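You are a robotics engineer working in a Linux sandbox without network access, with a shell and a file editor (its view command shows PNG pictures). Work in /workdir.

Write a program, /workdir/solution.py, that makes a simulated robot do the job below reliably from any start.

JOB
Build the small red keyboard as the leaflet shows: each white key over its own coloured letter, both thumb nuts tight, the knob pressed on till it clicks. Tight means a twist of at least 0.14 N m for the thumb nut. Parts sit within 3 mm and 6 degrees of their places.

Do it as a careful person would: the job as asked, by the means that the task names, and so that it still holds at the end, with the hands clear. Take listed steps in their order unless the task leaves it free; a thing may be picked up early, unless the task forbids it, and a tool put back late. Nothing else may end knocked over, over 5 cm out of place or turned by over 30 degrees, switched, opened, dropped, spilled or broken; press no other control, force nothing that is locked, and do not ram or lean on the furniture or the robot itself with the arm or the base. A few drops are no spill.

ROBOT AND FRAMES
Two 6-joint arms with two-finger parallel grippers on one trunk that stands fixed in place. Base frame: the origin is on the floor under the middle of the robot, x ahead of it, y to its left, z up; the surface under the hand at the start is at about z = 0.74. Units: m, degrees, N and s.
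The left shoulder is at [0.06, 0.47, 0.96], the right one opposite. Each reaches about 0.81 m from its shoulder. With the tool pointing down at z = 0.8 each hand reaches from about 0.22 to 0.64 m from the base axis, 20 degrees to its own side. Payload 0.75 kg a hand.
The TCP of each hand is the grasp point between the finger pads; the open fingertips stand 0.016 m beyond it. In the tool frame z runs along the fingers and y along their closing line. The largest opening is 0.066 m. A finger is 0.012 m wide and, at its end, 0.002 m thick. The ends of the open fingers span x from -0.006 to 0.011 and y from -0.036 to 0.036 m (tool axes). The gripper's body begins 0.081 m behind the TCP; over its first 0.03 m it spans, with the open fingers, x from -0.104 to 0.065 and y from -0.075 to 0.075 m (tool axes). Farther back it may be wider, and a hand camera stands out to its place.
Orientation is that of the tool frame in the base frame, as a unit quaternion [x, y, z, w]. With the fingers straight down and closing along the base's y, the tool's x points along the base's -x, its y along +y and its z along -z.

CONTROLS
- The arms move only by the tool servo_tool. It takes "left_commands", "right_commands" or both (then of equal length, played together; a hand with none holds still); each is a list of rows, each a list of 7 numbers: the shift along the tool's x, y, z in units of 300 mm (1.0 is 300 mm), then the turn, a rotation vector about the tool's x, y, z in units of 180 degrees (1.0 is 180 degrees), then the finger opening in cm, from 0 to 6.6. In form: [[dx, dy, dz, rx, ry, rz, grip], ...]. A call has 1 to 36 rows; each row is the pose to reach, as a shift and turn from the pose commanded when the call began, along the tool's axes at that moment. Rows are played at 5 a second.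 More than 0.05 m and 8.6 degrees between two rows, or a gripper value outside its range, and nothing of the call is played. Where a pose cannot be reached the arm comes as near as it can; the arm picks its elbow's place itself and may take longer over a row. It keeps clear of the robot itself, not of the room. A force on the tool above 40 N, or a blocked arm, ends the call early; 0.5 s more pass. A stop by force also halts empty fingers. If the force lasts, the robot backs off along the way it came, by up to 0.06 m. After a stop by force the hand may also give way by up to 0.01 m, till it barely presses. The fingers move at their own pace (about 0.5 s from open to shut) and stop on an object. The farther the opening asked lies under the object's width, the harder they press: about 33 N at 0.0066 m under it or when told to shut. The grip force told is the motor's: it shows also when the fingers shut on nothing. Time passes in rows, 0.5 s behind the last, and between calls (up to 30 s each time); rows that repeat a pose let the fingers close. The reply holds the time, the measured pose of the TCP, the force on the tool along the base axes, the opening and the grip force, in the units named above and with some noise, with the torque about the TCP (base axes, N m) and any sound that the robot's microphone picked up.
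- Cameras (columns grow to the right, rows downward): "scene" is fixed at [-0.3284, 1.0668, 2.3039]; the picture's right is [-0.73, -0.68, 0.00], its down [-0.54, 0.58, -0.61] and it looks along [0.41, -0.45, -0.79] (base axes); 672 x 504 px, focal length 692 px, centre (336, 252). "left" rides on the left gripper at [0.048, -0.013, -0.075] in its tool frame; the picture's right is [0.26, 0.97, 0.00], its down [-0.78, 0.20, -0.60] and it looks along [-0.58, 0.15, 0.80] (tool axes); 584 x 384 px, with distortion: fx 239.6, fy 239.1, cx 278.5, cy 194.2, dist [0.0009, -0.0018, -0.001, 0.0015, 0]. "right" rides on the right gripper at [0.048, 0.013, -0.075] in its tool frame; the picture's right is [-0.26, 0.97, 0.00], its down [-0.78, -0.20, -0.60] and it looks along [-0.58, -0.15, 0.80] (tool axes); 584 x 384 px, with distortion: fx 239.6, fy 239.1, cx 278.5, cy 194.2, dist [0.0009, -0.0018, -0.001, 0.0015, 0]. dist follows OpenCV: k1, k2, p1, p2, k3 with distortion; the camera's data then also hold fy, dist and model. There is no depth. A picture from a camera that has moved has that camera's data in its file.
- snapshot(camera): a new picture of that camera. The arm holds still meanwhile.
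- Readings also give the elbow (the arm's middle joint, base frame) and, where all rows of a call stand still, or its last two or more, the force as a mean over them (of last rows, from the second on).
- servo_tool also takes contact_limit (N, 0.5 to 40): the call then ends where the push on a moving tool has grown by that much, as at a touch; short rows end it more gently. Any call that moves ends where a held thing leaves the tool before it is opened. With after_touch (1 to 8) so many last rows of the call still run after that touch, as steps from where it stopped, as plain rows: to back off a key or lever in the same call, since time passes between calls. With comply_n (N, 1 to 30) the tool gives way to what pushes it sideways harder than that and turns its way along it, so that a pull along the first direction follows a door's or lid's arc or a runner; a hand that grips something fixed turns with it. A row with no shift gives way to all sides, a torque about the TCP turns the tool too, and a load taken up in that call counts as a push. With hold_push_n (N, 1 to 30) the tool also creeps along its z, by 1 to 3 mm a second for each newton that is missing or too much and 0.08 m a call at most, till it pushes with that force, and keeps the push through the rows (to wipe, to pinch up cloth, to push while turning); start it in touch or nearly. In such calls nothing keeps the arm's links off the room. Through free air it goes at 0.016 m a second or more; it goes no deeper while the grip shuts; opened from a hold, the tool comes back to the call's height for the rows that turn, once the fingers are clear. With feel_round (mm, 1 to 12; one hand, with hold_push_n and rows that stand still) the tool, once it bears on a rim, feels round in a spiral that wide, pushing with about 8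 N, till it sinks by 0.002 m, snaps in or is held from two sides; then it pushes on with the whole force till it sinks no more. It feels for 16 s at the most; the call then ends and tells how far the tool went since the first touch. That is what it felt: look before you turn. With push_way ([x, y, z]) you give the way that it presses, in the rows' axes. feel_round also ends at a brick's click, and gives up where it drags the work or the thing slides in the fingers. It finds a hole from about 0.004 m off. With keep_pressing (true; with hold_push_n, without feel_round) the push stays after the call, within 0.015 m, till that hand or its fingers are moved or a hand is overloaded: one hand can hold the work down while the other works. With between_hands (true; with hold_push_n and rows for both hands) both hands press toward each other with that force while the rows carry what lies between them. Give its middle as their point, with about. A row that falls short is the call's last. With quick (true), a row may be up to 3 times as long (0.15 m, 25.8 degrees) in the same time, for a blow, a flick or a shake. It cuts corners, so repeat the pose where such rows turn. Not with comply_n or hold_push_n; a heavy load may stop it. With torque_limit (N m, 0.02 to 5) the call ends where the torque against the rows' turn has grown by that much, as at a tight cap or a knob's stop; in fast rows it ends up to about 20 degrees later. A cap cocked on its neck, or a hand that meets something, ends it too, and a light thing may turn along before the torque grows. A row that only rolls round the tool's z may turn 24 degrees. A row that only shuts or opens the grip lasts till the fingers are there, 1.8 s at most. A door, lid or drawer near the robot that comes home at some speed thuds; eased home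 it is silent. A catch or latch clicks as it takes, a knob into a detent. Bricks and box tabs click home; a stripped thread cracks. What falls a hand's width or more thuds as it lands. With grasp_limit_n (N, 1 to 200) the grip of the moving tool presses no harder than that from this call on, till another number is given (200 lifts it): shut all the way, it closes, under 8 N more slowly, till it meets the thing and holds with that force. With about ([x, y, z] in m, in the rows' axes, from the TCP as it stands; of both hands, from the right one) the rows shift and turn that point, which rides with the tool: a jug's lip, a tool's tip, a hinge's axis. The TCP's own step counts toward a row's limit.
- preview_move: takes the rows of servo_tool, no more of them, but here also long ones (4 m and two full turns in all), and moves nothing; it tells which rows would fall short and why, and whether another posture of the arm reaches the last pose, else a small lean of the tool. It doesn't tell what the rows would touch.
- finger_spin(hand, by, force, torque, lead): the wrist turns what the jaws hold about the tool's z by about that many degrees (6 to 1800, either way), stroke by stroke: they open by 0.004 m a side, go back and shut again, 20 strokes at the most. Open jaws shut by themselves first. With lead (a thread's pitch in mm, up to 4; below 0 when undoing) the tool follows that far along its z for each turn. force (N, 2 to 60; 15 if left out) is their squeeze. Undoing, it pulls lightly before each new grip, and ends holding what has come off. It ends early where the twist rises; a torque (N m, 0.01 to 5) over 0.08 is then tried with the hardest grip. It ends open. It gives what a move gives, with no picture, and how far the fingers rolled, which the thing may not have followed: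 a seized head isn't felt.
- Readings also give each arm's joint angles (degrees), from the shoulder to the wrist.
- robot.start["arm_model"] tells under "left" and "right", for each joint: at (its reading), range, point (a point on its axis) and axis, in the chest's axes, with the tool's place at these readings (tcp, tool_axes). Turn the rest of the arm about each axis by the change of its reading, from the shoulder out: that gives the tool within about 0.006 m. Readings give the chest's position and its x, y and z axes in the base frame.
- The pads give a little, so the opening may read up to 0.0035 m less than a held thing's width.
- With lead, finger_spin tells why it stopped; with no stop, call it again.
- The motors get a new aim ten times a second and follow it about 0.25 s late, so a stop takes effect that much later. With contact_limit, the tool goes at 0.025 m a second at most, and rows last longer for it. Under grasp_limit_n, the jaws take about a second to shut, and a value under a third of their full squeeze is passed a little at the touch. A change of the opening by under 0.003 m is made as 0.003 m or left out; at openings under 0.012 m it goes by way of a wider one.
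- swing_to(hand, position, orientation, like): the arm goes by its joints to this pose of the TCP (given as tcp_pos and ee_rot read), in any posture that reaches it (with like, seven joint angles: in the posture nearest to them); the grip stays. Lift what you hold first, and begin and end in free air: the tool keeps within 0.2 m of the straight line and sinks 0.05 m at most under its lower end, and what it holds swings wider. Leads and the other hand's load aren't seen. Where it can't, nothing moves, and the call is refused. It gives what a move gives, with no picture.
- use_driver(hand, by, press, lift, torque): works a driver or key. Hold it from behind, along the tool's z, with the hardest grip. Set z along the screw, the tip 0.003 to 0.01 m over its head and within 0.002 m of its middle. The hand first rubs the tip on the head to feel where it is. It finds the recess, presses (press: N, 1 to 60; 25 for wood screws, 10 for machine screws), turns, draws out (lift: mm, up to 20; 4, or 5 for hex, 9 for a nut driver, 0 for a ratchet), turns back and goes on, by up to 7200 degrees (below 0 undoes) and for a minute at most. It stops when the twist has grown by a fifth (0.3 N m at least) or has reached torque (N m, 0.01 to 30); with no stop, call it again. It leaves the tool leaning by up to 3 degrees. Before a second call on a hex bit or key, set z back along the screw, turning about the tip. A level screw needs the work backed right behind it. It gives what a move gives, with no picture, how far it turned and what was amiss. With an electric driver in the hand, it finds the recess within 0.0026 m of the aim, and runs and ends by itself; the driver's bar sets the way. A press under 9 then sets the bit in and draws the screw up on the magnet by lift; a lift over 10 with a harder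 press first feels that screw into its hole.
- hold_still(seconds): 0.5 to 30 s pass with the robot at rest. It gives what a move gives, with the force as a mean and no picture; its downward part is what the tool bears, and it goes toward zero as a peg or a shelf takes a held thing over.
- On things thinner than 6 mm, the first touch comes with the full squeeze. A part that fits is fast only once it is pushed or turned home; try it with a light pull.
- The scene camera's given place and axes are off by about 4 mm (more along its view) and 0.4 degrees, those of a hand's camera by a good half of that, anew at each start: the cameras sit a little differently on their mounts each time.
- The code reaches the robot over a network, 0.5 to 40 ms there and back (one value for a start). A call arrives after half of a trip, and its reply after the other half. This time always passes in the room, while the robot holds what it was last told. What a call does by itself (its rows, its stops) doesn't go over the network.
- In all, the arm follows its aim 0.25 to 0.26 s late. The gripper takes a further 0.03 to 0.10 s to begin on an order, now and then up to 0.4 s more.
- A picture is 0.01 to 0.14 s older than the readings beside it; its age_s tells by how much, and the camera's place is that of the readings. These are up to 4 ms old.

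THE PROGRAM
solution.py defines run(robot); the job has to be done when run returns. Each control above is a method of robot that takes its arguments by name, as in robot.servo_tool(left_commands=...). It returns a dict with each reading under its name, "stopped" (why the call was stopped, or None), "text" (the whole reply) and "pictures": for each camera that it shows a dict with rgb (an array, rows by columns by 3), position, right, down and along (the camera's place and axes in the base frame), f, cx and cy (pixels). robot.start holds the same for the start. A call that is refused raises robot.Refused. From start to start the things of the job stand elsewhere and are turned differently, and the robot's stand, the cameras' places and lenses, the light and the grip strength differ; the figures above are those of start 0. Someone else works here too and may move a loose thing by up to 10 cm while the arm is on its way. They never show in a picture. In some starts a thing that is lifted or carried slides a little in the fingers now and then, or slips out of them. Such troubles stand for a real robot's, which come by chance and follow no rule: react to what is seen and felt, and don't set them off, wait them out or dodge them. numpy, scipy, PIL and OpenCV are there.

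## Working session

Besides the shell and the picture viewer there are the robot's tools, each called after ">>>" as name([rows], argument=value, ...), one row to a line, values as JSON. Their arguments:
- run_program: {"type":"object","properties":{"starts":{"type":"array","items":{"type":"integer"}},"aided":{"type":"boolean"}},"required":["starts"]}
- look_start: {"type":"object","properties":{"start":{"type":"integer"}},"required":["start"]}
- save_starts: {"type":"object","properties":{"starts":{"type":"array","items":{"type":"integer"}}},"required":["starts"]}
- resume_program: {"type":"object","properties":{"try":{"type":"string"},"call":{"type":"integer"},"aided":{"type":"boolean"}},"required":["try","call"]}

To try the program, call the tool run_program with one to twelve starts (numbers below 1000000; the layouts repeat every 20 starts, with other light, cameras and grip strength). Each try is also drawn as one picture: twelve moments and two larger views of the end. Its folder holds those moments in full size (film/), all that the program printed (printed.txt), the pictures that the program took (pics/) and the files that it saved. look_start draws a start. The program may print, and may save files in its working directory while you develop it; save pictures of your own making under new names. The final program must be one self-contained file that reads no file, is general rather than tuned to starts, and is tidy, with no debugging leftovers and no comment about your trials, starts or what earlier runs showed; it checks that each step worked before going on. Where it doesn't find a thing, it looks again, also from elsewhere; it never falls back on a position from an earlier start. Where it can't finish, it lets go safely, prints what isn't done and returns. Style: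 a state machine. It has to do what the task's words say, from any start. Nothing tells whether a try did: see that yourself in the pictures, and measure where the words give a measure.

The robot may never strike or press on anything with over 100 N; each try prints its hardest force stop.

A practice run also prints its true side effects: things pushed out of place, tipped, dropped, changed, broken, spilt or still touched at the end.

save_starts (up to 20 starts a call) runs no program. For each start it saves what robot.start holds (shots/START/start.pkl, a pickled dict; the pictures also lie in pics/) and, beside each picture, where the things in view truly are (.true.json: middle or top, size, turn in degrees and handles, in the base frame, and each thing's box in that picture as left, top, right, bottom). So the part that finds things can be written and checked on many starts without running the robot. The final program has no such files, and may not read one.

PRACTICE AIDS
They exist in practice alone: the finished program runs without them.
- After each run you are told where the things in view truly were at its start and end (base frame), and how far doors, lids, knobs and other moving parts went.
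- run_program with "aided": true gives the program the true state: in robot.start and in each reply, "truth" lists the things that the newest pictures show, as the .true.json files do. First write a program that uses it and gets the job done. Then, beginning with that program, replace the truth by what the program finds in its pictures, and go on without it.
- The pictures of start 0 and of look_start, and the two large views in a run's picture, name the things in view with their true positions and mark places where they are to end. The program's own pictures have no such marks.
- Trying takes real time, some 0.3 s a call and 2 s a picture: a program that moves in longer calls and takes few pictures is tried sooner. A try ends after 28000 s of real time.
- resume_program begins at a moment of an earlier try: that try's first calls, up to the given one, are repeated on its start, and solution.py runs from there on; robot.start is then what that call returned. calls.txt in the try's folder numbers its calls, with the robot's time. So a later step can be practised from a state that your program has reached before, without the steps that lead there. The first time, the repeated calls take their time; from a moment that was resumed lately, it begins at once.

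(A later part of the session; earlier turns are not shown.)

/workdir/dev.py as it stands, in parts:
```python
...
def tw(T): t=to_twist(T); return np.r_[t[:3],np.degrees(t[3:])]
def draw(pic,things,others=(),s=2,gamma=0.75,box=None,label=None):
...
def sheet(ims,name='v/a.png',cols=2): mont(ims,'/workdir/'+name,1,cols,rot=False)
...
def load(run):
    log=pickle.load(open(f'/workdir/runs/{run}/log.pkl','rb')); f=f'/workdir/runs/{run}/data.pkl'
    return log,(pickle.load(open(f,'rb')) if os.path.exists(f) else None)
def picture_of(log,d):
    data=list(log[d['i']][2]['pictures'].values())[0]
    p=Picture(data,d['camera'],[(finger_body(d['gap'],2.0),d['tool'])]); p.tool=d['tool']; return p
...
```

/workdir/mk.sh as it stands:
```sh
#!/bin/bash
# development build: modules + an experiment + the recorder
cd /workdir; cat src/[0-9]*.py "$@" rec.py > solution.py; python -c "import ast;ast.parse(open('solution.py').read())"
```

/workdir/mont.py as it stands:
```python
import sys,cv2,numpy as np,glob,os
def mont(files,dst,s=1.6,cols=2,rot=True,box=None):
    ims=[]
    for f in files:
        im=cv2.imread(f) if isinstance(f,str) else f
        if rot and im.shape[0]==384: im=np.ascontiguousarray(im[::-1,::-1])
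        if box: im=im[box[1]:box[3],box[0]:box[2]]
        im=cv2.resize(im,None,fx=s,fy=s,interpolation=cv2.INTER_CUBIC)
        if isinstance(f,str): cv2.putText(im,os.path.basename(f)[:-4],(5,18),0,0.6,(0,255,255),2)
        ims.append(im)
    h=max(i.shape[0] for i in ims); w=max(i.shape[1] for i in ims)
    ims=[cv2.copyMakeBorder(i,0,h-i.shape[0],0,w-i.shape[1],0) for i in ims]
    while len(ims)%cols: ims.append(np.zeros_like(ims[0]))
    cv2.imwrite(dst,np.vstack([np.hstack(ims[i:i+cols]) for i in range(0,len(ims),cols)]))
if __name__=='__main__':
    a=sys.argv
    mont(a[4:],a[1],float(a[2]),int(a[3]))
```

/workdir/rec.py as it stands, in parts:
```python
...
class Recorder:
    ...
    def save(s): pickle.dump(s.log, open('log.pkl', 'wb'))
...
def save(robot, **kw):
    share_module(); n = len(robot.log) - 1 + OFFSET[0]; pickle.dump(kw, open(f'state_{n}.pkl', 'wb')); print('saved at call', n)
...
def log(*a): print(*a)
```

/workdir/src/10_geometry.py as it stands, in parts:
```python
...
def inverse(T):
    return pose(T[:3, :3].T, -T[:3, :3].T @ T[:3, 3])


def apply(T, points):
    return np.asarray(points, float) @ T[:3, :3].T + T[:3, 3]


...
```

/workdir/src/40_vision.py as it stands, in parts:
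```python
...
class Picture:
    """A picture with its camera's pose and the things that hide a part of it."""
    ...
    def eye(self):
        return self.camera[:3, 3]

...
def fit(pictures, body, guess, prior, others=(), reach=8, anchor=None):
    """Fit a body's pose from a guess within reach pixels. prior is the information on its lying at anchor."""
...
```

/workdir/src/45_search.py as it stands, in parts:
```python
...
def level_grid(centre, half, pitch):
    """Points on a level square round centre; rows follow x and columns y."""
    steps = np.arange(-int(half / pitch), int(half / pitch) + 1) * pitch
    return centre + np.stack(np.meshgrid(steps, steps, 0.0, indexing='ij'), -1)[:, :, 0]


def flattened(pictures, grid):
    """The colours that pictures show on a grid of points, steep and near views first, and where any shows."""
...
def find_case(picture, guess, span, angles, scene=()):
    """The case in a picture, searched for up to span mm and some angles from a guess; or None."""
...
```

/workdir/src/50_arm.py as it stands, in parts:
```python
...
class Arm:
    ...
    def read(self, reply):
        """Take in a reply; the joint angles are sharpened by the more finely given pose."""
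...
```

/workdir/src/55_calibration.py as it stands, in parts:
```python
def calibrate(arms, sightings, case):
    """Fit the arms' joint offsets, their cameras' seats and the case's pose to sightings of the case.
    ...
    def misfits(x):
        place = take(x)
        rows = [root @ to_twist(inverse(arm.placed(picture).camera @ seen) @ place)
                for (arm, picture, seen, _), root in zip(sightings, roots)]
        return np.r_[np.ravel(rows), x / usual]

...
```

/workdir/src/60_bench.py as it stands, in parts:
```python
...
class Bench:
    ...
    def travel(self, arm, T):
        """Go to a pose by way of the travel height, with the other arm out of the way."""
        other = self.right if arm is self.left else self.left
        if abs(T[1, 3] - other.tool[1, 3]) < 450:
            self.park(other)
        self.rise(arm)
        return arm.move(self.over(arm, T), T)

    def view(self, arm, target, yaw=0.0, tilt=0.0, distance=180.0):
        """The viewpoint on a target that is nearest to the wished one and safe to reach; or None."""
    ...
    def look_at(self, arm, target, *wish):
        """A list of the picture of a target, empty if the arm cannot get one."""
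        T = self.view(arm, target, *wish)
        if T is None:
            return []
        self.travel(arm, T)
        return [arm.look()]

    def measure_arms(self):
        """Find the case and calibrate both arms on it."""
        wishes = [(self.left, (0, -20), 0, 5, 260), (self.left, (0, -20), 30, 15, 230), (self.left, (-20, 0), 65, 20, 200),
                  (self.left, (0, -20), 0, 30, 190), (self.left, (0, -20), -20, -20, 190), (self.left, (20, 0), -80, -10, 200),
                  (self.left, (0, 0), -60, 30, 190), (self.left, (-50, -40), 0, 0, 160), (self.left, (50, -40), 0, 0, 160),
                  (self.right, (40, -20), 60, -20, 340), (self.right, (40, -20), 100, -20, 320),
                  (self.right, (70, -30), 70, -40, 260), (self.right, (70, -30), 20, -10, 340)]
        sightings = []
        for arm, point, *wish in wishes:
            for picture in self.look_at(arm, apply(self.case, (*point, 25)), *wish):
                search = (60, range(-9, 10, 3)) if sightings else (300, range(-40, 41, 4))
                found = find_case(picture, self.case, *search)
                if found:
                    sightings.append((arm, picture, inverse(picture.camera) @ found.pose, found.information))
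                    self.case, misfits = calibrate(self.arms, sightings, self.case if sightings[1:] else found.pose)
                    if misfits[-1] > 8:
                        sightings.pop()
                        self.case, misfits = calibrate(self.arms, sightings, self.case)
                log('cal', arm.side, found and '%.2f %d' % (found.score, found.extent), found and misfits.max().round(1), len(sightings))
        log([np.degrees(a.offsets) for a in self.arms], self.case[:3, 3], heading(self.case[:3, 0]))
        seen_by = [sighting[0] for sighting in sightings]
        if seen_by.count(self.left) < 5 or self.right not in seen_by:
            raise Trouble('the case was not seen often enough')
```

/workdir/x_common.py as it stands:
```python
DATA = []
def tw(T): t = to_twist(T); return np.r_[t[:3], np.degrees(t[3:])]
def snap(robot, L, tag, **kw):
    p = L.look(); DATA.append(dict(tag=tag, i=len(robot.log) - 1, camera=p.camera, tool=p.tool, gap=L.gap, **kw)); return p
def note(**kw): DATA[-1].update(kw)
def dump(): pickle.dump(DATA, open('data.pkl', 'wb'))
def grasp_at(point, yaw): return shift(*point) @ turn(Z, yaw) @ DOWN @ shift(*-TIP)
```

View /workdir/v/a.png

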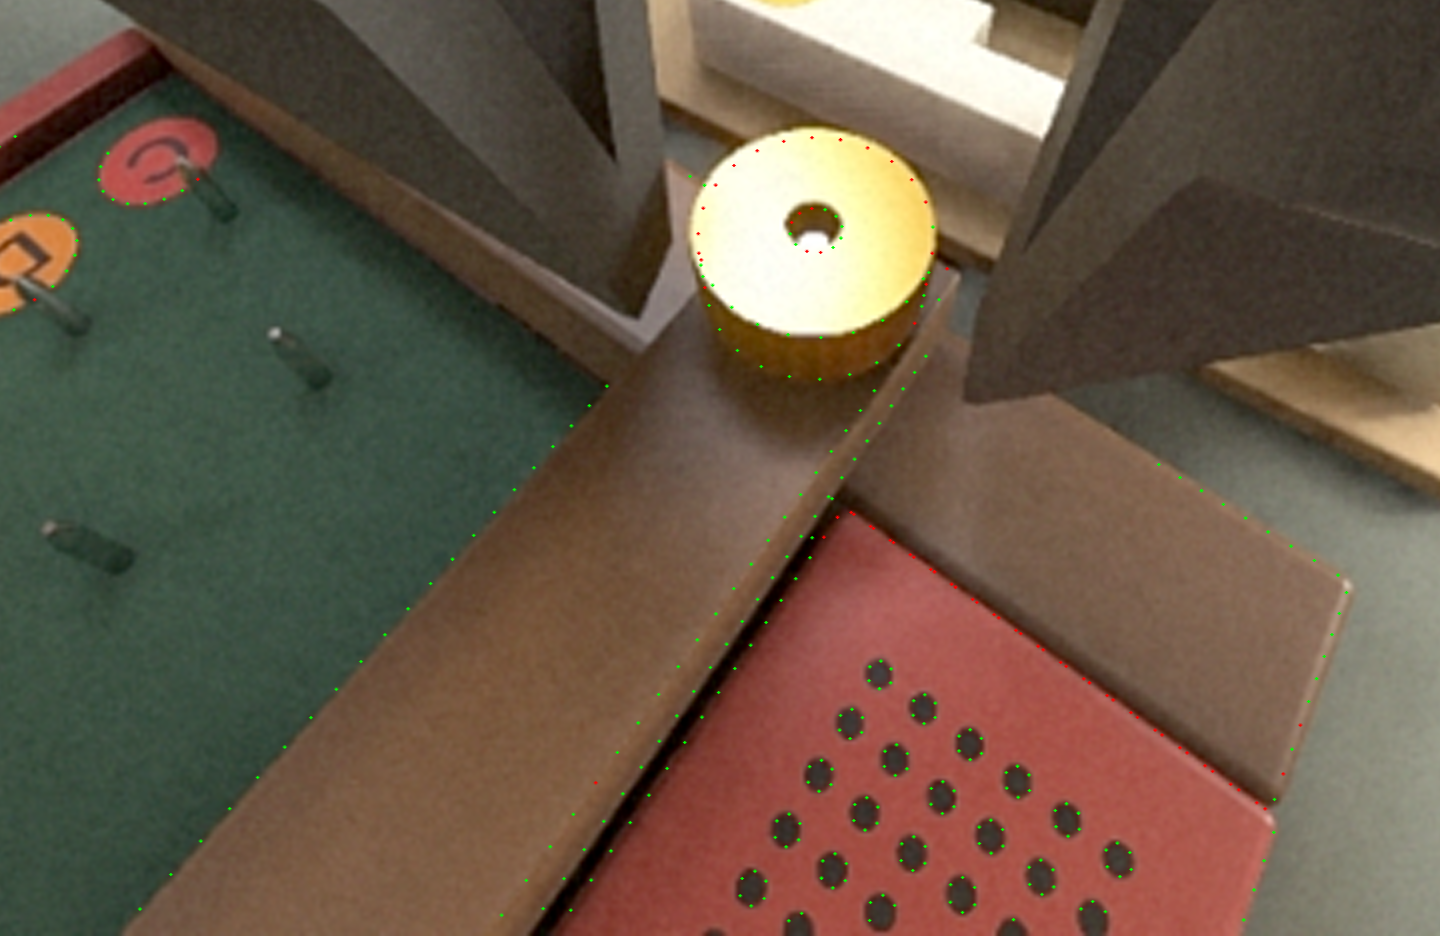

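```bash
cd /workdir; python - <<'E'
s=open('src/40_vision.py').read()
s=s.rstrip('\n')+'''


def best_fit(pictures, body, guess, prior, others=(), reaches=(3, 7, 14)):
    """The best of the fits that search more or less far from a guess."""
    return max((fit(pictures, body, guess, prior, others, reach) for reach in reaches), key=lambda found: found.score)


'''
open('src/40_vision.py','w').write(s)
s=open('src/60_bench.py').read()
a=s.index("        sightings = []\n"); b=s.index("        log([np.degrees")
s=s[:a]+'''        sightings = []

        def add(arm, picture):
            search = (60, range(-9, 10, 3)) if sightings else (300, range(-24, 25, 4))
            found = find_case(picture, self.case, *search)
            if found:
                sightings.append((arm, picture, inverse(picture.camera) @ found.pose, found.information))
                self.case, misfits = calibrate(self.arms, sightings, self.case if sightings[1:] else found.pose)
                if misfits[-1] > 8:
                    sightings.pop()
                    self.case, misfits = calibrate(self.arms, sightings, self.case)
            log('cal', arm.side, found and '%.2f %d' % (found.score, found.extent), found and misfits.max().round(1), len(sightings))

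        add(self.left, self.left.picture(self.robot.start['pictures']['left']))
        for arm, point, *wish in wishes:
            for picture in self.look_at(arm, apply(self.case, (*point, 25)), *wish):
                add(arm, picture)
'''+s[b:]
open('src/60_bench.py','w').write(s)
E
cat > x_survey.py <<'E'
def main(robot):
    B = Bench(robot); L, R = B.arms
    try:
        B.measure_arms()
        for x in (220, 320, 420, -220, -320, -420):
            for y in (-60, 60)[::1 if abs(x) != 320 else -1]:
                target = apply(B.case, (x, y, 15)); arm = min(B.arms, key=lambda a: np.linalg.norm(a.chain.shoulder - target))
                T = B.view(arm, target, 0, 10, 230); B.travel(arm, T); snap(robot, arm, 'survey', side=arm.side)
        save(robot, arms=B.arms, B=B)
    finally: dump()
E
./mk.sh x_common.py x_survey.py
```

```text
(no output)
```

>>> run_program(starts=[0,1,2,3,4,5,6,7,8,9], aided=true)

```text
start 0: the program ran to its end; ended at 105 s after 57 calls; force stops 0; side effects: none; picture: runs/022_start0/film.png
truly, at the start (base frame, m): small keyboard case middle [0.418, 0.274, 0.77], turned -93.0 degrees; piano key middle [0.481, 0.628, 0.756], turned -94.0 degrees; piano key middle [0.481, -0.016, 0.756], turned -92.0 degrees; piano key middle [0.47, 0.464, 0.756], turned -94.0 degrees; piano key middle [0.512, -0.158, 0.756], turned -98.0 degrees; piano key middle [0.49, 0.728, 0.756], turned 72.0 degrees; piano key middle [0.483, 0.083, 0.756], turned -92.0 degrees; piano key middle [0.476, 0.546, 0.756], turned -94.0 degrees; wide piano key middle [0.479, -0.065, 0.756], turned -92.0 degrees; piano key middle [0.484, 0.669, 0.762], turned -94.0 degrees; piano key middle [0.478, 0.587, 0.762], turned -94.0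 degrees; piano key middle [0.473, 0.505, 0.762], turned -94.0 degrees; piano key middle [0.482, 0.033, 0.762], turned -92.0 degrees; piano key middle [0.362, -0.1, 0.762], turned 31.0 degrees; key rail middle [0.368, 0.594, 0.753], turned -94.0 degrees; thumb nut middle [0.556, 0.045, 0.752], turned -141.0 degrees
truly, at the end (base frame, m): small keyboard case middle [0.418, 0.274, 0.77], turned -93.0 degrees; piano key middle [0.481, 0.628, 0.756], turned -94.0 degrees; piano key middle [0.481, -0.016, 0.756], turned -92.0 degrees; piano key middle [0.47, 0.464, 0.756], turned -94.0 degrees; piano key middle [0.512, -0.158, 0.756], turned -98.0 degrees; piano key middle [0.49, 0.728, 0.756], turned 72.0 degrees; piano key middle [0.483, 0.083, 0.756], turned -92.0 degrees; piano key middle [0.476, 0.546, 0.756], turned -94.0 degrees; wide piano key middle [0.479, -0.065, 0.756], turned -92.0 degrees; piano key middle [0.484, 0.669, 0.762], turned -94.0 degrees; piano key middle [0.478, 0.587, 0.762], turned -94.0 degrees; piano key middle [0.473, 0.505, 0.762], turned -94.0 degrees; piano key middle [0.482, 0.033, 0.762], turned -92.0 degrees; piano key middle [0.362, -0.1, 0.762], turned 31.0 degrees; key rail middle [0.368, 0.594, 0.753], turned -94.0 degrees; thumb nut middle [0.556, 0.045, 0.752], turned -141.0 degrees
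cal left 0.80 465 0.0 1
cal left 0.82 527 1.0 2
cal left 0.80 504 1.3 3
cal left 0.80 425 1.4 4
cal left 0.81 567 1.8 5
cal left 0.78 498 1.6 6
cal left 0.79 523 3.3 7
cal left 0.78 591 3.3 8
cal left 0.78 507 6.4 9
cal left 0.82 597 6.9 10
cal right 0.71 308 6.9 11
cal right 0.74 365 6.9 12
cal right 0.65 275 6.9 13
cal right 0.70 297 6.9 14
[array([ 0.2 , -0.13,  0.11, -0.4 , -0.14, -2.68]), array([ 0.06, -0.19, -0.14,  0.52,  0.2 , -3.79])] [418.01 273.66 739.99] -93.1103072392256
saved at call 57
calls 57 real 109 cpu 18

start 1: the program ran to its end; ended at 108 s after 57 calls; force stops 0; side effects: none; picture: runs/022_start1/film.png
truly, at the start (base frame, m): small keyboard case middle [0.373, 0.279, 0.77], turned -96.0 degrees; piano key middle [0.42, 0.639, 0.756], turned -93.0 degrees; piano key middle [0.431, -0.011, 0.756], turned -70.0 degrees; piano key middle [0.44, 0.478, 0.756], turned -90.0 degrees; piano key middle [0.443, -0.173, 0.756], turned 126.0 degrees; piano key middle [0.425, 0.721, 0.756], turned -93.0 degrees; piano key middle [0.397, 0.082, 0.756], turned -70.0 degrees; piano key middle [0.415, 0.557, 0.756], turned -93.0 degrees; wide piano key middle [0.448, -0.057, 0.756], turned -70.0 degrees; piano key middle [0.423, 0.68, 0.762], turned -93.0 degrees; piano key middle [0.418, 0.598, 0.762], turned -93.0 degrees; piano key middle [0.413, 0.516, 0.762], turned -93.0 degrees; piano key middle [0.437, 0.03, 0.762], turned 112.0 degrees; piano key middle [0.508, -0.067, 0.762], turned -69.0 degrees; key rail middle [0.307, 0.604, 0.753], turned -93.0 degrees; thumb nut middle [0.304, 0.023, 0.752], turned 110.0 degrees
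truly, at the end (base frame, m): small keyboard case middle [0.373, 0.279, 0.77], turned -96.0 degrees; piano key middle [0.42, 0.639, 0.756], turned -93.0 degrees; piano key middle [0.431, -0.011, 0.756], turned -70.0 degrees; piano key middle [0.44, 0.478, 0.756], turned -90.0 degrees; piano key middle [0.443, -0.173, 0.756], turned 126.0 degrees; piano key middle [0.425, 0.721, 0.756], turned -93.0 degrees; piano key middle [0.397, 0.082, 0.756], turned -70.0 degrees; piano key middle [0.415, 0.557, 0.756], turned -93.0 degrees; wide piano key middle [0.448, -0.057, 0.756], turned -70.0 degrees; piano key middle [0.423, 0.68, 0.762], turned -93.0 degrees; piano key middle [0.418, 0.598, 0.762], turned -93.0 degrees; piano key middle [0.413, 0.516, 0.762], turned -93.0 degrees; piano key middle [0.437, 0.03, 0.762], turned 112.0 degrees; piano key middle [0.508, -0.067, 0.762], turned -69.0 degrees; key rail middle [0.307, 0.604, 0.753], turned -93.0 degrees; thumb nut middle [0.304, 0.023, 0.752], turned 110.0 degrees
cal left 0.79 389 0.2 1
cal left 0.82 517 0.7 2
cal left 0.80 509 0.8 3
cal left 0.80 418 1.3 4
cal left 0.82 567 1.7 5
cal left 0.81 489 2.2 6
cal left 0.81 520 3.8 7
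cal left 0.78 550 4.0 8
cal left 0.78 505 4.1 9
cal left 0.81 610 4.0 10
cal right 0.72 367 4.0 11
cal right 0.73 386 4.0 12
cal right None None 12
cal right 0.76 259 4.0 13
[array([ 2.12, -0.15,  0.45, -3.02,  0.06,  2.74]), array([-0.91,  0.03, -0.42,  2.17,  3.4 ,  1.46])] [365.58 274.45 739.73] -97.41386844594741
saved at call 57
calls 57 real 113 cpu 19

start 2: the program ran to its end; ended at 111 s after 58 calls; force stops 0; side effects: none; picture: runs/022_start2/film.png
truly, at the start (base frame, m): small keyboard case middle [0.439, 0.226, 0.77], turned -85.0 degrees; piano key middle [0.486, 0.57, 0.756], turned -98.0 degrees; piano key middle [0.485, -0.045, 0.756], turned -92.0 degrees; piano key middle [0.463, 0.408, 0.756], turned -98.0 degrees; piano key middle [0.483, -0.22, 0.756], turned -129.0 degrees; piano key middle [0.497, 0.651, 0.756], turned -98.0 degrees; piano key middle [0.489, 0.053, 0.756], turned -92.0 degrees; piano key middle [0.475, 0.489, 0.756], turned -98.0 degrees; wide piano key middle [0.483, -0.094, 0.756], turned -92.0 degrees; piano key middle [0.492, 0.611, 0.762], turned -98.0 degrees; piano key middle [0.48, 0.529, 0.762], turned -98.0 degrees; piano key middle [0.469, 0.448, 0.762], turned -98.0 degrees; piano key middle [0.487, 0.004, 0.762], turned -92.0 degrees; piano key middle [0.481, -0.143, 0.762], turned -92.0 degrees; key rail middle [0.365, 0.609, 0.753], turned 82.0 degrees; thumb nut middle [0.37, 0.015, 0.752], turned 120.0 degrees
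truly, at the end (base frame, m): small keyboard case middle [0.439, 0.226, 0.77], turned -85.0 degrees; piano key middle [0.486, 0.57, 0.756], turned -98.0 degrees; piano key middle [0.485, -0.045, 0.756], turned -92.0 degrees; piano key middle [0.463, 0.408, 0.756], turned -98.0 degrees; piano key middle [0.483, -0.22, 0.756], turned -129.0 degrees; piano key middle [0.497, 0.651, 0.756], turned -98.0 degrees; piano key middle [0.489, 0.053, 0.756], turned -92.0 degrees; piano key middle [0.475, 0.489, 0.756], turned -98.0 degrees; wide piano key middle [0.483, -0.094, 0.756], turned -92.0 degrees; piano key middle [0.492, 0.611, 0.762], turned -98.0 degrees; piano key middle [0.48, 0.529, 0.762], turned -98.0 degrees; piano key middle [0.469, 0.448, 0.762], turned -98.0 degrees; piano key middle [0.487, 0.004, 0.762], turned -92.0 degrees; piano key middle [0.481, -0.143, 0.762], turned -92.0 degrees; key rail middle [0.365, 0.609, 0.753], turned 82.0 degrees; thumb nut middle [0.37, 0.015, 0.752], turned 120.0 degrees
cal left 0.81 471 0.1 1
cal left 0.82 536 1.2 2
cal left 0.80 503 1.1 3
cal left 0.80 460 1.2 4
cal left 0.83 545 1.3 5
cal left 0.78 473 1.4 6
cal left 0.81 488 1.5 7
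cal left 0.78 580 1.9 8
cal left 0.79 550 1.9 9
cal left 0.80 583 3.0 10
cal right 0.75 272 3.0 11
cal right 0.75 358 3.0 12
cal right 0.75 284 3.0 13
cal right 0.69 236 3.0 14
[array([ 0.11,  0.2 , -0.31,  0.84,  1.63,  0.58]), array([-1.28,  0.02,  0.17,  3.05,  2.2 ,  2.61])] [433.3  223.13 740.15] -85.73494677461099
saved at call 58
calls 58 real 119 cpu 21

start 3: the program ran to its end; ended at 112 s after 58 calls; force stops 0; side effects: none; picture: runs/022_start3/film.png
truly, at the start (base frame, m): small keyboard case middle [0.376, 0.227, 0.77], turned -91.0 degrees; piano key middle [0.397, 0.589, 0.756], turned -84.0 degrees; piano key middle [0.449, -0.05, 0.756], turned -90.0 degrees; piano key middle [0.415, 0.426, 0.756], turned -84.0 degrees; piano key middle [0.448, -0.197, 0.756], turned -90.0 degrees; piano key middle [0.388, 0.671, 0.756], turned -84.0 degrees; piano key middle [0.45, 0.049, 0.756], turned -90.0 degrees; piano key middle [0.406, 0.508, 0.756], turned -84.0 degrees; wide piano key middle [0.449, -0.099, 0.756], turned -90.0 degrees; piano key middle [0.392, 0.63, 0.762], turned -84.0 degrees; piano key middle [0.413, 0.55, 0.762], turned 105.0 degrees; piano key middle [0.41, 0.467, 0.762], turned -84.0 degrees; piano key middle [0.449, -0.001, 0.762], turned -90.0 degrees; piano key middle [0.404, -0.16, 0.762], turned 92.0 degrees; key rail middle [0.291, 0.536, 0.753], turned -84.0 degrees; thumb nut middle [0.328, 0.0, 0.752], turned 178.0 degrees
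truly, at the end (base frame, m): small keyboard case middle [0.376, 0.227, 0.77], turned -91.0 degrees; piano key middle [0.397, 0.589, 0.756], turned -84.0 degrees; piano key middle [0.449, -0.05, 0.756], turned -90.0 degrees; piano key middle [0.415, 0.426, 0.756], turned -84.0 degrees; piano key middle [0.448, -0.197, 0.756], turned -90.0 degrees; piano key middle [0.388, 0.671, 0.756], turned -84.0 degrees; piano key middle [0.45, 0.049, 0.756], turned -90.0 degrees; piano key middle [0.406, 0.508, 0.756], turned -84.0 degrees; wide piano key middle [0.449, -0.099, 0.756], turned -90.0 degrees; piano key middle [0.392, 0.63, 0.762], turned -84.0 degrees; piano key middle [0.413, 0.55, 0.762], turned 105.0 degrees; piano key middle [0.41, 0.467, 0.762], turned -84.0 degrees; piano key middle [0.449, -0.001, 0.762], turned -90.0 degrees; piano key middle [0.404, -0.16, 0.762], turned 92.0 degrees; key rail middle [0.291, 0.536, 0.753], turned -84.0 degrees; thumb nut middle [0.328, 0.0, 0.752], turned 178.0 degrees
cal left 0.80 424 0.1 1
cal left 0.82 520 1.0 2
cal left 0.81 510 1.0 3
cal left 0.81 454 1.2 4
cal left 0.82 566 1.7 5
cal left 0.77 472 1.8 6
cal left 0.81 523 2.6 7
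cal left 0.79 601 2.8 8
cal left 0.79 521 3.1 9
cal left 0.80 623 3.2 10
cal right 0.73 293 3.2 11
cal right 0.75 392 3.2 12
cal right None None 12
cal right 0.73 246 3.2 13
[array([-1.74, -0.28,  0.44,  2.05,  2.05,  2.9 ]), array([-0.52, -0.12, -0.15,  3.96, -0.86,  1.4 ])] [372.04 230.92 739.95] -89.84381481210117
saved at call 58
calls 58 real 113 cpu 19

start 4: the program ran to its end; ended at 107 s after 56 calls; force stops 0; side effects: none; picture: runs/022_start4/film.png
truly, at the start (base frame, m): small keyboard case middle [0.445, 0.234, 0.77], turned -86.0 degrees; piano key middle [0.447, 0.586, 0.756], turned -86.0 degrees; piano key middle [0.486, -0.056, 0.756], turned -89.0 degrees; piano key middle [0.459, 0.423, 0.756], turned -86.0 degrees; piano key middle [0.487, -0.204, 0.756], turned -89.0 degrees; piano key middle [0.441, 0.668, 0.756], turned -86.0 degrees; piano key middle [0.484, 0.042, 0.756], turned -89.0 degrees; piano key middle [0.453, 0.505, 0.756], turned -86.0 degrees; wide piano key middle [0.486, -0.106, 0.756], turned -89.0 degrees; piano key middle [0.444, 0.627, 0.762], turned -86.0 degrees; piano key middle [0.45, 0.545, 0.762], turned -86.0 degrees; piano key middle [0.456, 0.464, 0.762], turned -86.0 degrees; piano key middle [0.507, -0.013, 0.762], turned -91.0 degrees; piano key middle [0.487, -0.155, 0.762], turned -89.0 degrees; key rail middle [0.339, 0.537, 0.753], turned -86.0 degrees; thumb nut middle [0.377, -0.01, 0.752], turned 160.0 degrees
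truly, at the end (base frame, m): small keyboard case middle [0.445, 0.234, 0.77], turned -86.0 degrees; piano key middle [0.447, 0.586, 0.756], turned -86.0 degrees; piano key middle [0.486, -0.056, 0.756], turned -89.0 degrees; piano key middle [0.459, 0.423, 0.756], turned -86.0 degrees; piano key middle [0.487, -0.204, 0.756], turned -89.0 degrees; piano key middle [0.441, 0.668, 0.756], turned -86.0 degrees; piano key middle [0.484, 0.042, 0.756], turned -89.0 degrees; piano key middle [0.453, 0.505, 0.756], turned -86.0 degrees; wide piano key middle [0.486, -0.106, 0.756], turned -89.0 degrees; piano key middle [0.444, 0.627, 0.762], turned -86.0 degrees; piano key middle [0.45, 0.545, 0.762], turned -86.0 degrees; piano key middle [0.456, 0.464, 0.762], turned -86.0 degrees; piano key middle [0.507, -0.013, 0.762], turned -91.0 degrees; piano key middle [0.487, -0.155, 0.762], turned -89.0 degrees; key rail middle [0.339, 0.537, 0.753], turned -86.0 degrees; thumb nut middle [0.377, -0.01, 0.752], turned 160.0 degrees
cal left 0.74 250 0.2 1
cal left 0.81 536 1.3 2
cal left 0.80 510 1.5 3
cal left 0.81 469 1.6 4
cal left 0.83 562 1.5 5
cal left 0.78 466 1.7 6
cal left 0.81 509 1.8 7
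cal left 0.78 588 2.0 8
cal left 0.77 547 2.0 9
cal left 0.78 620 2.2 10
cal right 0.74 289 2.2 11
cal right 0.74 365 2.2 12
cal right 0.65 253 2.2 13
cal right 0.71 265 2.2 14
[array([-0.04, -0.25,  0.4 , -0.45,  0.41,  0.2 ]), array([-0.29, -0.03, -0.07,  1.71, -0.46,  1.91])] [443.28 235.43 740.09] -86.01350892912141
saved at call 56
calls 56 real 116 cpu 20

start 5: the program ran to its end; ended at 101 s after 56 calls; force stops 0; side effects: none; picture: runs/022_start5/film.png
truly, at the start (base frame, m): small keyboard case middle [0.456, 0.133, 0.77], turned -92.0 degrees; piano key middle [0.455, 0.464, 0.756], turned -87.0 degrees; piano key middle [0.459, -0.138, 0.756], turned -95.0 degrees; piano key middle [0.465, 0.301, 0.756], turned -87.0 degrees; piano key middle [0.369, -0.291, 0.756], turned -104.0 degrees; piano key middle [0.45, 0.546, 0.756], turned -87.0 degrees; piano key middle [0.467, -0.04, 0.756], turned -95.0 degrees; piano key middle [0.46, 0.383, 0.756], turned -87.0 degrees; wide piano key middle [0.455, -0.187, 0.756], turned -95.0 degrees; piano key middle [0.453, 0.505, 0.762], turned -87.0 degrees; piano key middle [0.458, 0.423, 0.762], turned -87.0 degrees; piano key middle [0.463, 0.342, 0.762], turned -87.0 degrees; piano key middle [0.502, -0.083, 0.762], turned -97.0 degrees; piano key middle [0.485, -0.239, 0.762], turned -75.0 degrees; key rail middle [0.347, 0.417, 0.753], turned -87.0 degrees; thumb nut middle [0.341, -0.07, 0.752], turned -79.0 degrees
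truly, at the end (base frame, m): small keyboard case middle [0.456, 0.133, 0.77], turned -92.0 degrees; piano key middle [0.455, 0.464, 0.756], turned -87.0 degrees; piano key middle [0.459, -0.138, 0.756], turned -95.0 degrees; piano key middle [0.465, 0.301, 0.756], turned -87.0 degrees; piano key middle [0.369, -0.291, 0.756], turned -104.0 degrees; piano key middle [0.45, 0.546, 0.756], turned -87.0 degrees; piano key middle [0.467, -0.04, 0.756], turned -95.0 degrees; piano key middle [0.46, 0.383, 0.756], turned -87.0 degrees; wide piano key middle [0.455, -0.187, 0.756], turned -95.0 degrees; piano key middle [0.453, 0.505, 0.762], turned -87.0 degrees; piano key middle [0.458, 0.423, 0.762], turned -87.0 degrees; piano key middle [0.463, 0.342, 0.762], turned -87.0 degrees; piano key middle [0.502, -0.083, 0.762], turned -97.0 degrees; piano key middle [0.485, -0.239, 0.762], turned -75.0 degrees; key rail middle [0.347, 0.417, 0.753], turned -87.0 degrees; thumb nut middle [0.341, -0.07, 0.752], turned -79.0 degrees
cal left 0.75 368 0.2 1
cal left 0.79 530 2.3 2
cal left 0.79 500 2.6 3
cal left 0.78 465 3.2 4
cal left 0.80 559 3.3 5
cal left 0.76 492 4.2 6
cal left 0.77 513 5.2 7
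cal left 0.80 476 5.5 8
cal left 0.76 511 7.3 9
cal left 0.81 627 7.4 10
cal right None None 10
cal right 0.77 423 7.4 11
cal right 0.65 278 7.3 12
cal right 0.71 271 7.2 13
[array([ 0.35,  0.59, -0.47, -3.87,  1.59,  0.4 ]), array([ 0.57,  0.6 , -0.64,  0.94, -2.57,  1.17])] [456.83 139.11 739.98] -90.8814199703952
saved at call 56
calls 56 real 110 cpu 21

start 6: the program ran to its end; ended at 110 s after 57 calls; force stops 0; side effects: none; picture: runs/022_start6/film.png
truly, at the start (base frame, m): small keyboard case middle [0.393, 0.271, 0.77], turned -92.0 degrees; piano key middle [0.406, 0.613, 0.756], turned -89.0 degrees; piano key middle [0.423, 0.005, 0.756], turned -92.0 degrees; piano key middle [0.41, 0.449, 0.756], turned -89.0 degrees; piano key middle [0.316, -0.162, 0.756], turned 153.0 degrees; piano key middle [0.4, 0.727, 0.754], turned 98.0 degrees; piano key middle [0.427, 0.103, 0.756], turned -92.0 degrees; piano key middle [0.408, 0.531, 0.756], turned -89.0 degrees; wide piano key middle [0.421, -0.044, 0.756], turned -92.0 degrees; piano key middle [0.405, 0.654, 0.762], turned -89.0 degrees; piano key middle [0.407, 0.572, 0.762], turned -89.0 degrees; piano key middle [0.409, 0.49, 0.762], turned -89.0 degrees; piano key middle [0.494, 0.055, 0.762], turned 66.0 degrees; piano key middle [0.419, -0.094, 0.762], turned -92.0 degrees; key rail middle [0.296, 0.57, 0.753], turned -89.0 degrees; thumb nut middle [0.319, 0.054, 0.752], turned -43.0 degrees
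truly, at the end (base frame, m): small keyboard case middle [0.393, 0.271, 0.77], turned -92.0 degrees; piano key middle [0.406, 0.613, 0.756], turned -89.0 degrees; piano key middle [0.423, 0.005, 0.756], turned -92.0 degrees; piano key middle [0.41, 0.449, 0.756], turned -89.0 degrees; piano key middle [0.316, -0.162, 0.756], turned 153.0 degrees; piano key middle [0.4, 0.727, 0.754], turned 98.0 degrees; piano key middle [0.427, 0.103, 0.756], turned -92.0 degrees; piano key middle [0.408, 0.531, 0.756], turned -89.0 degrees; wide piano key middle [0.421, -0.044, 0.756], turned -92.0 degrees; piano key middle [0.405, 0.654, 0.762], turned -89.0 degrees; piano key middle [0.407, 0.572, 0.762], turned -89.0 degrees; piano key middle [0.409, 0.49, 0.762], turned -89.0 degrees; piano key middle [0.494, 0.055, 0.762], turned 66.0 degrees; piano key middle [0.419, -0.094, 0.762], turned -92.0 degrees; key rail middle [0.296, 0.57, 0.753], turned -89.0 degrees; thumb nut middle [0.319, 0.054, 0.752], turned -43.0 degrees
cal left 0.79 298 0.3 1
cal left 0.81 530 1.6 2
cal left 0.79 497 1.7 3
cal left 0.80 448 1.7 4
cal left 0.81 577 1.8 5
cal left 0.79 477 1.8 6
cal left 0.80 520 2.8 7
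cal left 0.77 567 3.2 8
cal left 0.77 532 3.3 9
cal left 0.80 619 3.4 10
cal right 0.70 317 3.4 11
cal right 0.73 392 3.4 12
cal right None None 12
cal right 0.69 247 3.4 13
[array([ 2.24,  0.16, -0.36, -3.67,  0.06, -1.28]), array([ 0.48, -0.04,  0.31, -1.67,  0.45, -4.25])] [390.85 267.46 740.77] -93.13000473558988
saved at call 57
calls 57 real 114 cpu 21

start 7: the program ran to its end; ended at 106 s after 56 calls; force stops 0; side effects: none; picture: runs/022_start7/film.png
truly, at the start (base frame, m): small keyboard case middle [0.406, 0.275, 0.77], turned -91.0 degrees; piano key middle [0.42, 0.611, 0.756], turned -96.0 degrees; piano key middle [0.443, -0.004, 0.756], turned -76.0 degrees; piano key middle [0.401, 0.448, 0.756], turned -96.0 degrees; piano key middle [0.479, -0.148, 0.756], turned -76.0 degrees; piano key middle [0.429, 0.693, 0.756], turned -96.0 degrees; piano key middle [0.419, 0.091, 0.756], turned -76.0 degrees; piano key middle [0.41, 0.53, 0.756], turned -96.0 degrees; wide piano key middle [0.455, -0.052, 0.756], turned -76.0 degrees; piano key middle [0.424, 0.652, 0.762], turned -96.0 degrees; piano key middle [0.415, 0.571, 0.762], turned -96.0 degrees; piano key middle [0.406, 0.489, 0.762], turned -96.0 degrees; piano key middle [0.431, 0.043, 0.762], turned -76.0 degrees; piano key middle [0.487, -0.099, 0.762], turned 106.0 degrees; key rail middle [0.305, 0.583, 0.753], turned -96.0 degrees; thumb nut middle [0.303, 0.073, 0.752], turned 26.0 degrees
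truly, at the end (base frame, m): small keyboard case middle [0.406, 0.275, 0.77], turned -91.0 degrees; piano key middle [0.42, 0.611, 0.756], turned -96.0 degrees; piano key middle [0.443, -0.004, 0.756], turned -76.0 degrees; piano key middle [0.401, 0.448, 0.756], turned -96.0 degrees; piano key middle [0.479, -0.148, 0.756], turned -76.0 degrees; piano key middle [0.429, 0.693, 0.756], turned -96.0 degrees; piano key middle [0.419, 0.091, 0.756], turned -76.0 degrees; piano key middle [0.41, 0.53, 0.756], turned -96.0 degrees; wide piano key middle [0.455, -0.052, 0.756], turned -76.0 degrees; piano key middle [0.424, 0.652, 0.762], turned -96.0 degrees; piano key middle [0.415, 0.571, 0.762], turned -96.0 degrees; piano key middle [0.406, 0.489, 0.762], turned -96.0 degrees; piano key middle [0.431, 0.043, 0.762], turned -76.0 degrees; piano key middle [0.487, -0.099, 0.762], turned 106.0 degrees; key rail middle [0.305, 0.583, 0.753], turned -96.0 degrees; thumb nut middle [0.303, 0.073, 0.752], turned 26.0 degrees
cal left 0.81 521 0.1 1
cal left 0.82 526 1.1 2
cal left 0.80 510 1.2 3
cal left 0.80 432 1.3 4
cal left 0.82 573 1.5 5
cal left 0.78 492 1.6 6
cal left 0.79 522 2.2 7
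cal left 0.79 599 2.5 8
cal left 0.78 532 2.5 9
cal left 0.81 615 2.6 10
cal right 0.72 300 2.6 11
cal right 0.75 378 2.6 12
cal right 0.69 269 2.7 13
cal right 0.73 289 2.7 14
[array([ 0.03,  0.17, -0.38, -0.63,  0.93,  2.05]), array([ 0.53,  0.24,  0.39, -0.92, -1.1 , -0.83])] [404.71 275.11 740.81] -91.21867653755123
saved at call 56
calls 56 real 96 cpu 20

start 8: the program ran to its end; ended at 102 s after 55 calls; force stops 0; side effects: none; picture: runs/022_start8/film.png
truly, at the start (base frame, m): small keyboard case middle [0.37, 0.186, 0.77], turned -94.0 degrees; piano key middle [0.425, 0.536, 0.756], turned -84.0 degrees; piano key middle [0.444, -0.082, 0.756], turned -89.0 degrees; piano key middle [0.442, 0.373, 0.756], turned -84.0 degrees; piano key middle [0.473, -0.269, 0.751], turned -71.0 degrees; piano key middle [0.417, 0.618, 0.756], turned -84.0 degrees; piano key middle [0.38, 0.013, 0.756], turned -94.0 degrees; piano key middle [0.434, 0.455, 0.756], turned -84.0 degrees; wide piano key middle [0.311, -0.179, 0.755], turned 10.0 degrees; piano key middle [0.421, 0.577, 0.762], turned -84.0 degrees; piano key middle [0.429, 0.496, 0.762], turned -84.0 degrees; piano key middle [0.438, 0.414, 0.762], turned -84.0 degrees; piano key middle [0.444, -0.033, 0.762], turned -89.0 degrees; piano key middle [0.446, -0.181, 0.762], turned -89.0 degrees; key rail middle [0.302, 0.532, 0.753], turned 98.0 degrees; thumb nut middle [0.323, -0.037, 0.752], turned -178.0 degrees
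truly, at the end (base frame, m): small keyboard case middle [0.37, 0.186, 0.77], turned -94.0 degrees; piano key middle [0.425, 0.536, 0.756], turned -84.0 degrees; piano key middle [0.444, -0.082, 0.756], turned -89.0 degrees; piano key middle [0.442, 0.373, 0.756], turned -84.0 degrees; piano key middle [0.473, -0.269, 0.751], turned -71.0 degrees; piano key middle [0.417, 0.618, 0.756], turned -84.0 degrees; piano key middle [0.38, 0.013, 0.756], turned -94.0 degrees; piano key middle [0.434, 0.455, 0.756], turned -84.0 degrees; wide piano key middle [0.311, -0.179, 0.755], turned 10.0 degrees; piano key middle [0.421, 0.577, 0.762], turned -84.0 degrees; piano key middle [0.429, 0.496, 0.762], turned -84.0 degrees; piano key middle [0.438, 0.414, 0.762], turned -84.0 degrees; piano key middle [0.444, -0.033, 0.762], turned -89.0 degrees; piano key middle [0.446, -0.181, 0.762], turned -89.0 degrees; key rail middle [0.302, 0.532, 0.753], turned 98.0 degrees; thumb nut middle [0.509, -0.125, 0.752], turned 178.0 degrees
cal left 0.80 416 0.2 1
cal left 0.82 527 0.6 2
cal left 0.81 505 1.1 3
cal left 0.80 419 1.3 4
cal left 0.81 568 2.1 5
cal left 0.78 489 2.3 6
cal left 0.80 520 2.8 7
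cal left 0.78 589 3.0 8
cal left 0.79 516 3.2 9
cal left 0.82 617 3.4 10
cal right 0.73 313 3.5 11
cal right 0.75 394 3.5 12
cal right None None 12
cal right 0.68 270 3.5 13
[array([ 2.07, -0.14,  0.44, -4.12,  0.04,  0.33]), array([ 1.11, -0.19,  0.49, -1.96,  0.08,  4.06])] [363.86 184.85 740.38] -94.42275791063783
saved at call 55
calls 55 real 98 cpu 20

start 9: the program ran to its end; ended at 63 s after 30 calls; force stops 0; side effects: none; picture: runs/022_start9/film.png
truly, at the start (base frame, m): small keyboard case middle [0.47, 0.335, 0.77], turned -88.0 degrees; piano key middle [0.485, 0.68, 0.756], turned -89.0 degrees; piano key middle [0.471, 0.056, 0.756], turned -92.0 degrees; piano key middle [0.487, 0.516, 0.756], turned -89.0 degrees; piano key middle [0.42, -0.113, 0.756], turned -71.0 degrees; piano key middle [0.484, 0.762, 0.756], turned -89.0 degrees; piano key middle [0.475, 0.154, 0.756], turned -92.0 degrees; piano key middle [0.486, 0.598, 0.756], turned -89.0 degrees; wide piano key middle [0.513, 0.007, 0.756], turned 91.0 degrees; piano key middle [0.485, 0.721, 0.762], turned -89.0 degrees; piano key middle [0.486, 0.639, 0.762], turned -89.0 degrees; piano key middle [0.487, 0.557, 0.762], turned -89.0 degrees; piano key middle [0.473, 0.105, 0.762], turned -92.0 degrees; piano key middle [0.467, -0.043, 0.762], turned -92.0 degrees; key rail middle [0.375, 0.694, 0.753], turned -91.0 degrees; thumb nut middle [0.401, 0.114, 0.752], turned -36.0 degrees
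truly, at the end (base frame, m): small keyboard case middle [0.47, 0.335, 0.77], turned -88.0 degrees; piano key middle [0.485, 0.68, 0.756], turned -89.0 degrees; piano key middle [0.471, 0.056, 0.756], turned -92.0 degrees; piano key middle [0.487, 0.516, 0.756], turned -89.0 degrees; piano key middle [0.42, -0.113, 0.756], turned -71.0 degrees; piano key middle [0.484, 0.762, 0.756], turned -89.0 degrees; piano key middle [0.475, 0.154, 0.756], turned -92.0 degrees; piano key middle [0.486, 0.598, 0.756], turned -89.0 degrees; wide piano key middle [0.513, 0.007, 0.756], turned 91.0 degrees; piano key middle [0.485, 0.721, 0.762], turned -89.0 degrees; piano key middle [0.486, 0.639, 0.762], turned -89.0 degrees; piano key middle [0.487, 0.557, 0.762], turned -89.0 degrees; piano key middle [0.473, 0.105, 0.762], turned -92.0 degrees; piano key middle [0.467, -0.043, 0.762], turned -92.0 degrees; key rail middle [0.375, 0.694, 0.753], turned -91.0 degrees; thumb nut middle [0.401, 0.114, 0.752], turned -36.0 degrees
cal left 0.80 554 0.1 1
cal left 0.81 547 0.5 2
cal left 0.79 508 1.0 3
cal left 0.79 461 1.2 4
cal left 0.81 554 1.7 5
cal left 0.76 470 2.0 6
cal left 0.80 511 2.9 7
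cal left 0.78 605 3.2 8
cal left 0.79 548 3.4 9
cal left 0.79 583 3.6 10
cal right None None 10
cal right None None 10
cal right None None 10
cal right None None 10
[array([ 0.  ,  0.25, -0.38, -3.79,  0.95, -3.4 ]), array([-0., -0.,  0.,  0., -0., -0.])] [470.74 346.94 740.9 ] -86.5590755764287
Traceback (most recent call last):
  File "solution.py", line 927, in run
    try: main(rec)
         ~~~~^^^^^
  File "solution.py", line 907, in main
    B.measure_arms()
    ~~~~~~~~~~~~~~^^
  File "solution.py", line 894, in measure_arms
    raise Trouble('the case was not seen often enough')
<run_path>.Trouble: the case was not seen often enough

calls 30 real 76 cpu 15
```

```bash
cd /workdir; cat > t_r.py <<'E'
from dev import *
ims=[]
for run,ks in (('022_start9',(0,1,2,3)),('022_start5',(0,)),('022_start8',(2,))):
    log,_=load(run); S=[r for n,k,r in log if n=='snapshot' and k['camera']=='right']
    for k in ks: ims.append(draw(Picture(S[k]['pictures']['right'],np.eye(4)),[],s=1,label=run))
sheet(ims,cols=3)
E
python t_r.py
```

```text
(no output)
```

View /workdir/v/a.png

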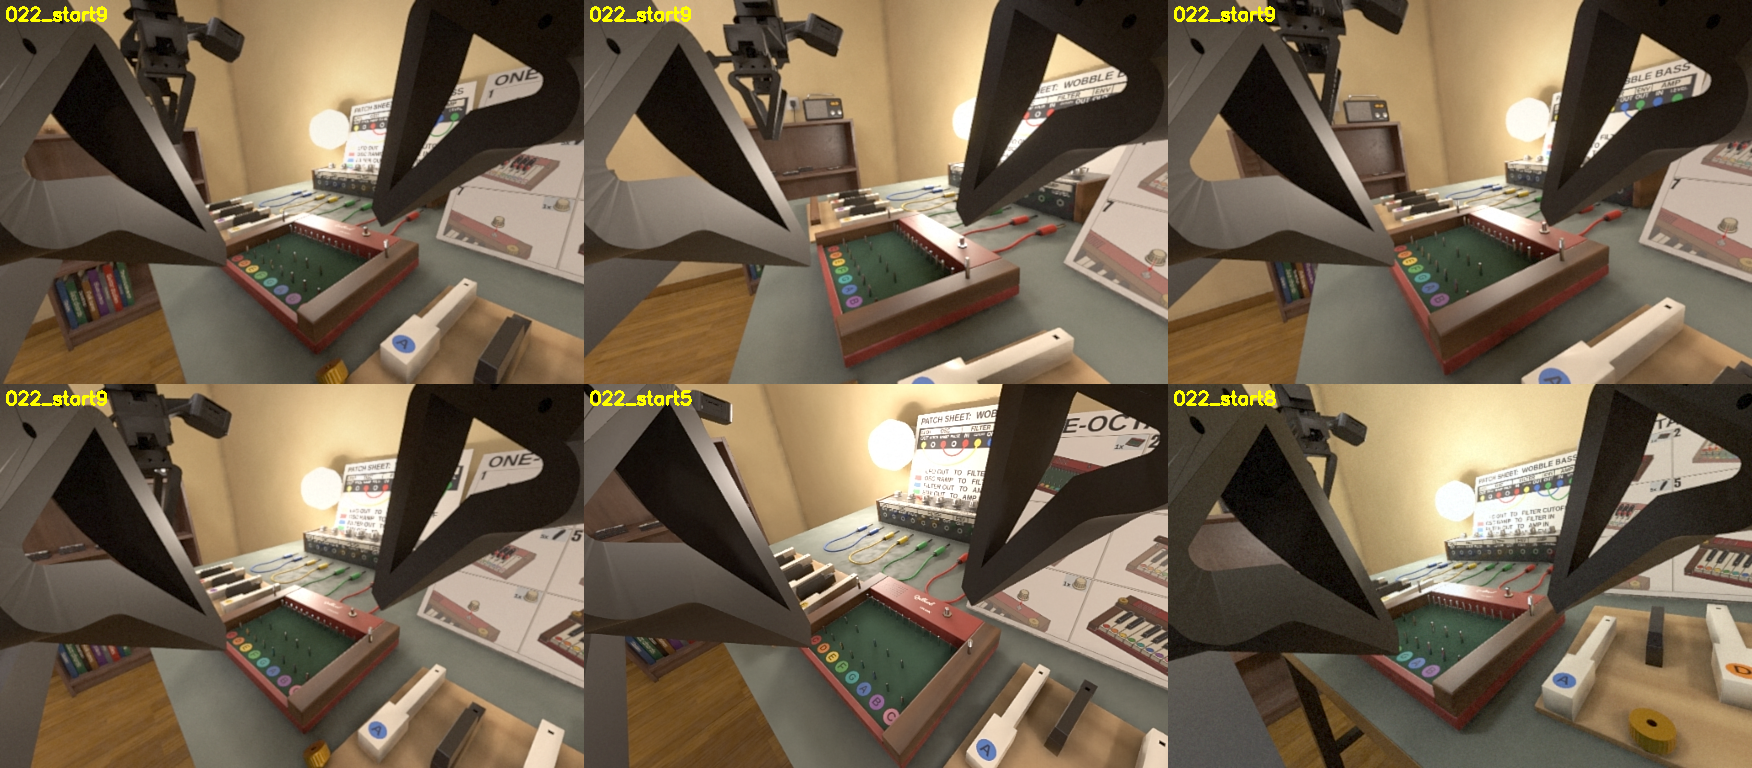

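```bash
cd /workdir; cat >> dev.py <<'E'
def survey(run):
    log,D=load(run); B=pickle.load(open(glob.glob(f'/workdir/runs/{run}/state_*.pkl')[0],'rb'))['B']
    P=[picture_of(log,d) for d in D if d['tag']=='survey']
    for p,d in zip(P,D): p.side=d['side']
    return log,B,P
def bgr(c,gamma=.75): return ((np.clip(c[...,::-1],0,255)/255)**gamma*255).astype('u1')
E
cat > t_mos.py <<'E'
from dev import *
ims=[]
for n in (0,1,5,8):
    log,B,P=survey(f'022_start{n}')
    print(n,[tw(inverse(a.told_mount)@a.mount) for a in B.arms])
    for x in (-320,320):
        g=level_grid(np.r_[apply(B.case,(x,0,0))[:2],746],220,1.0); c,s=flattened(P,g); ims.append(bgr(c)[::-1,::-1])
sheet(ims,cols=4)
E
python t_mos.py
```

```text
0 [array([-0.79,  0.22, -1.77,  0.27,  0.17,  0.16]), array([-2.  , -0.67, -1.07,  0.27, -0.15, -0.09])]
1 [array([-1.9 ,  1.88,  1.38,  0.07,  0.33,  0.25]), array([ 0.24, -0.39, -2.03,  0.27,  0.11,  0.08])]
5 [array([ 0.21,  0.72,  3.33, -0.11,  0.05,  0.03]), array([ 1.33,  1.38,  1.07,  0.18, -0.12, -0.11])]
8 [array([-2.22, -0.52,  0.64,  0.04,  0.06,  0.08]), array([ 4.02,  3.45, -0.32,  0.01, -0.27, -0.24])]
```

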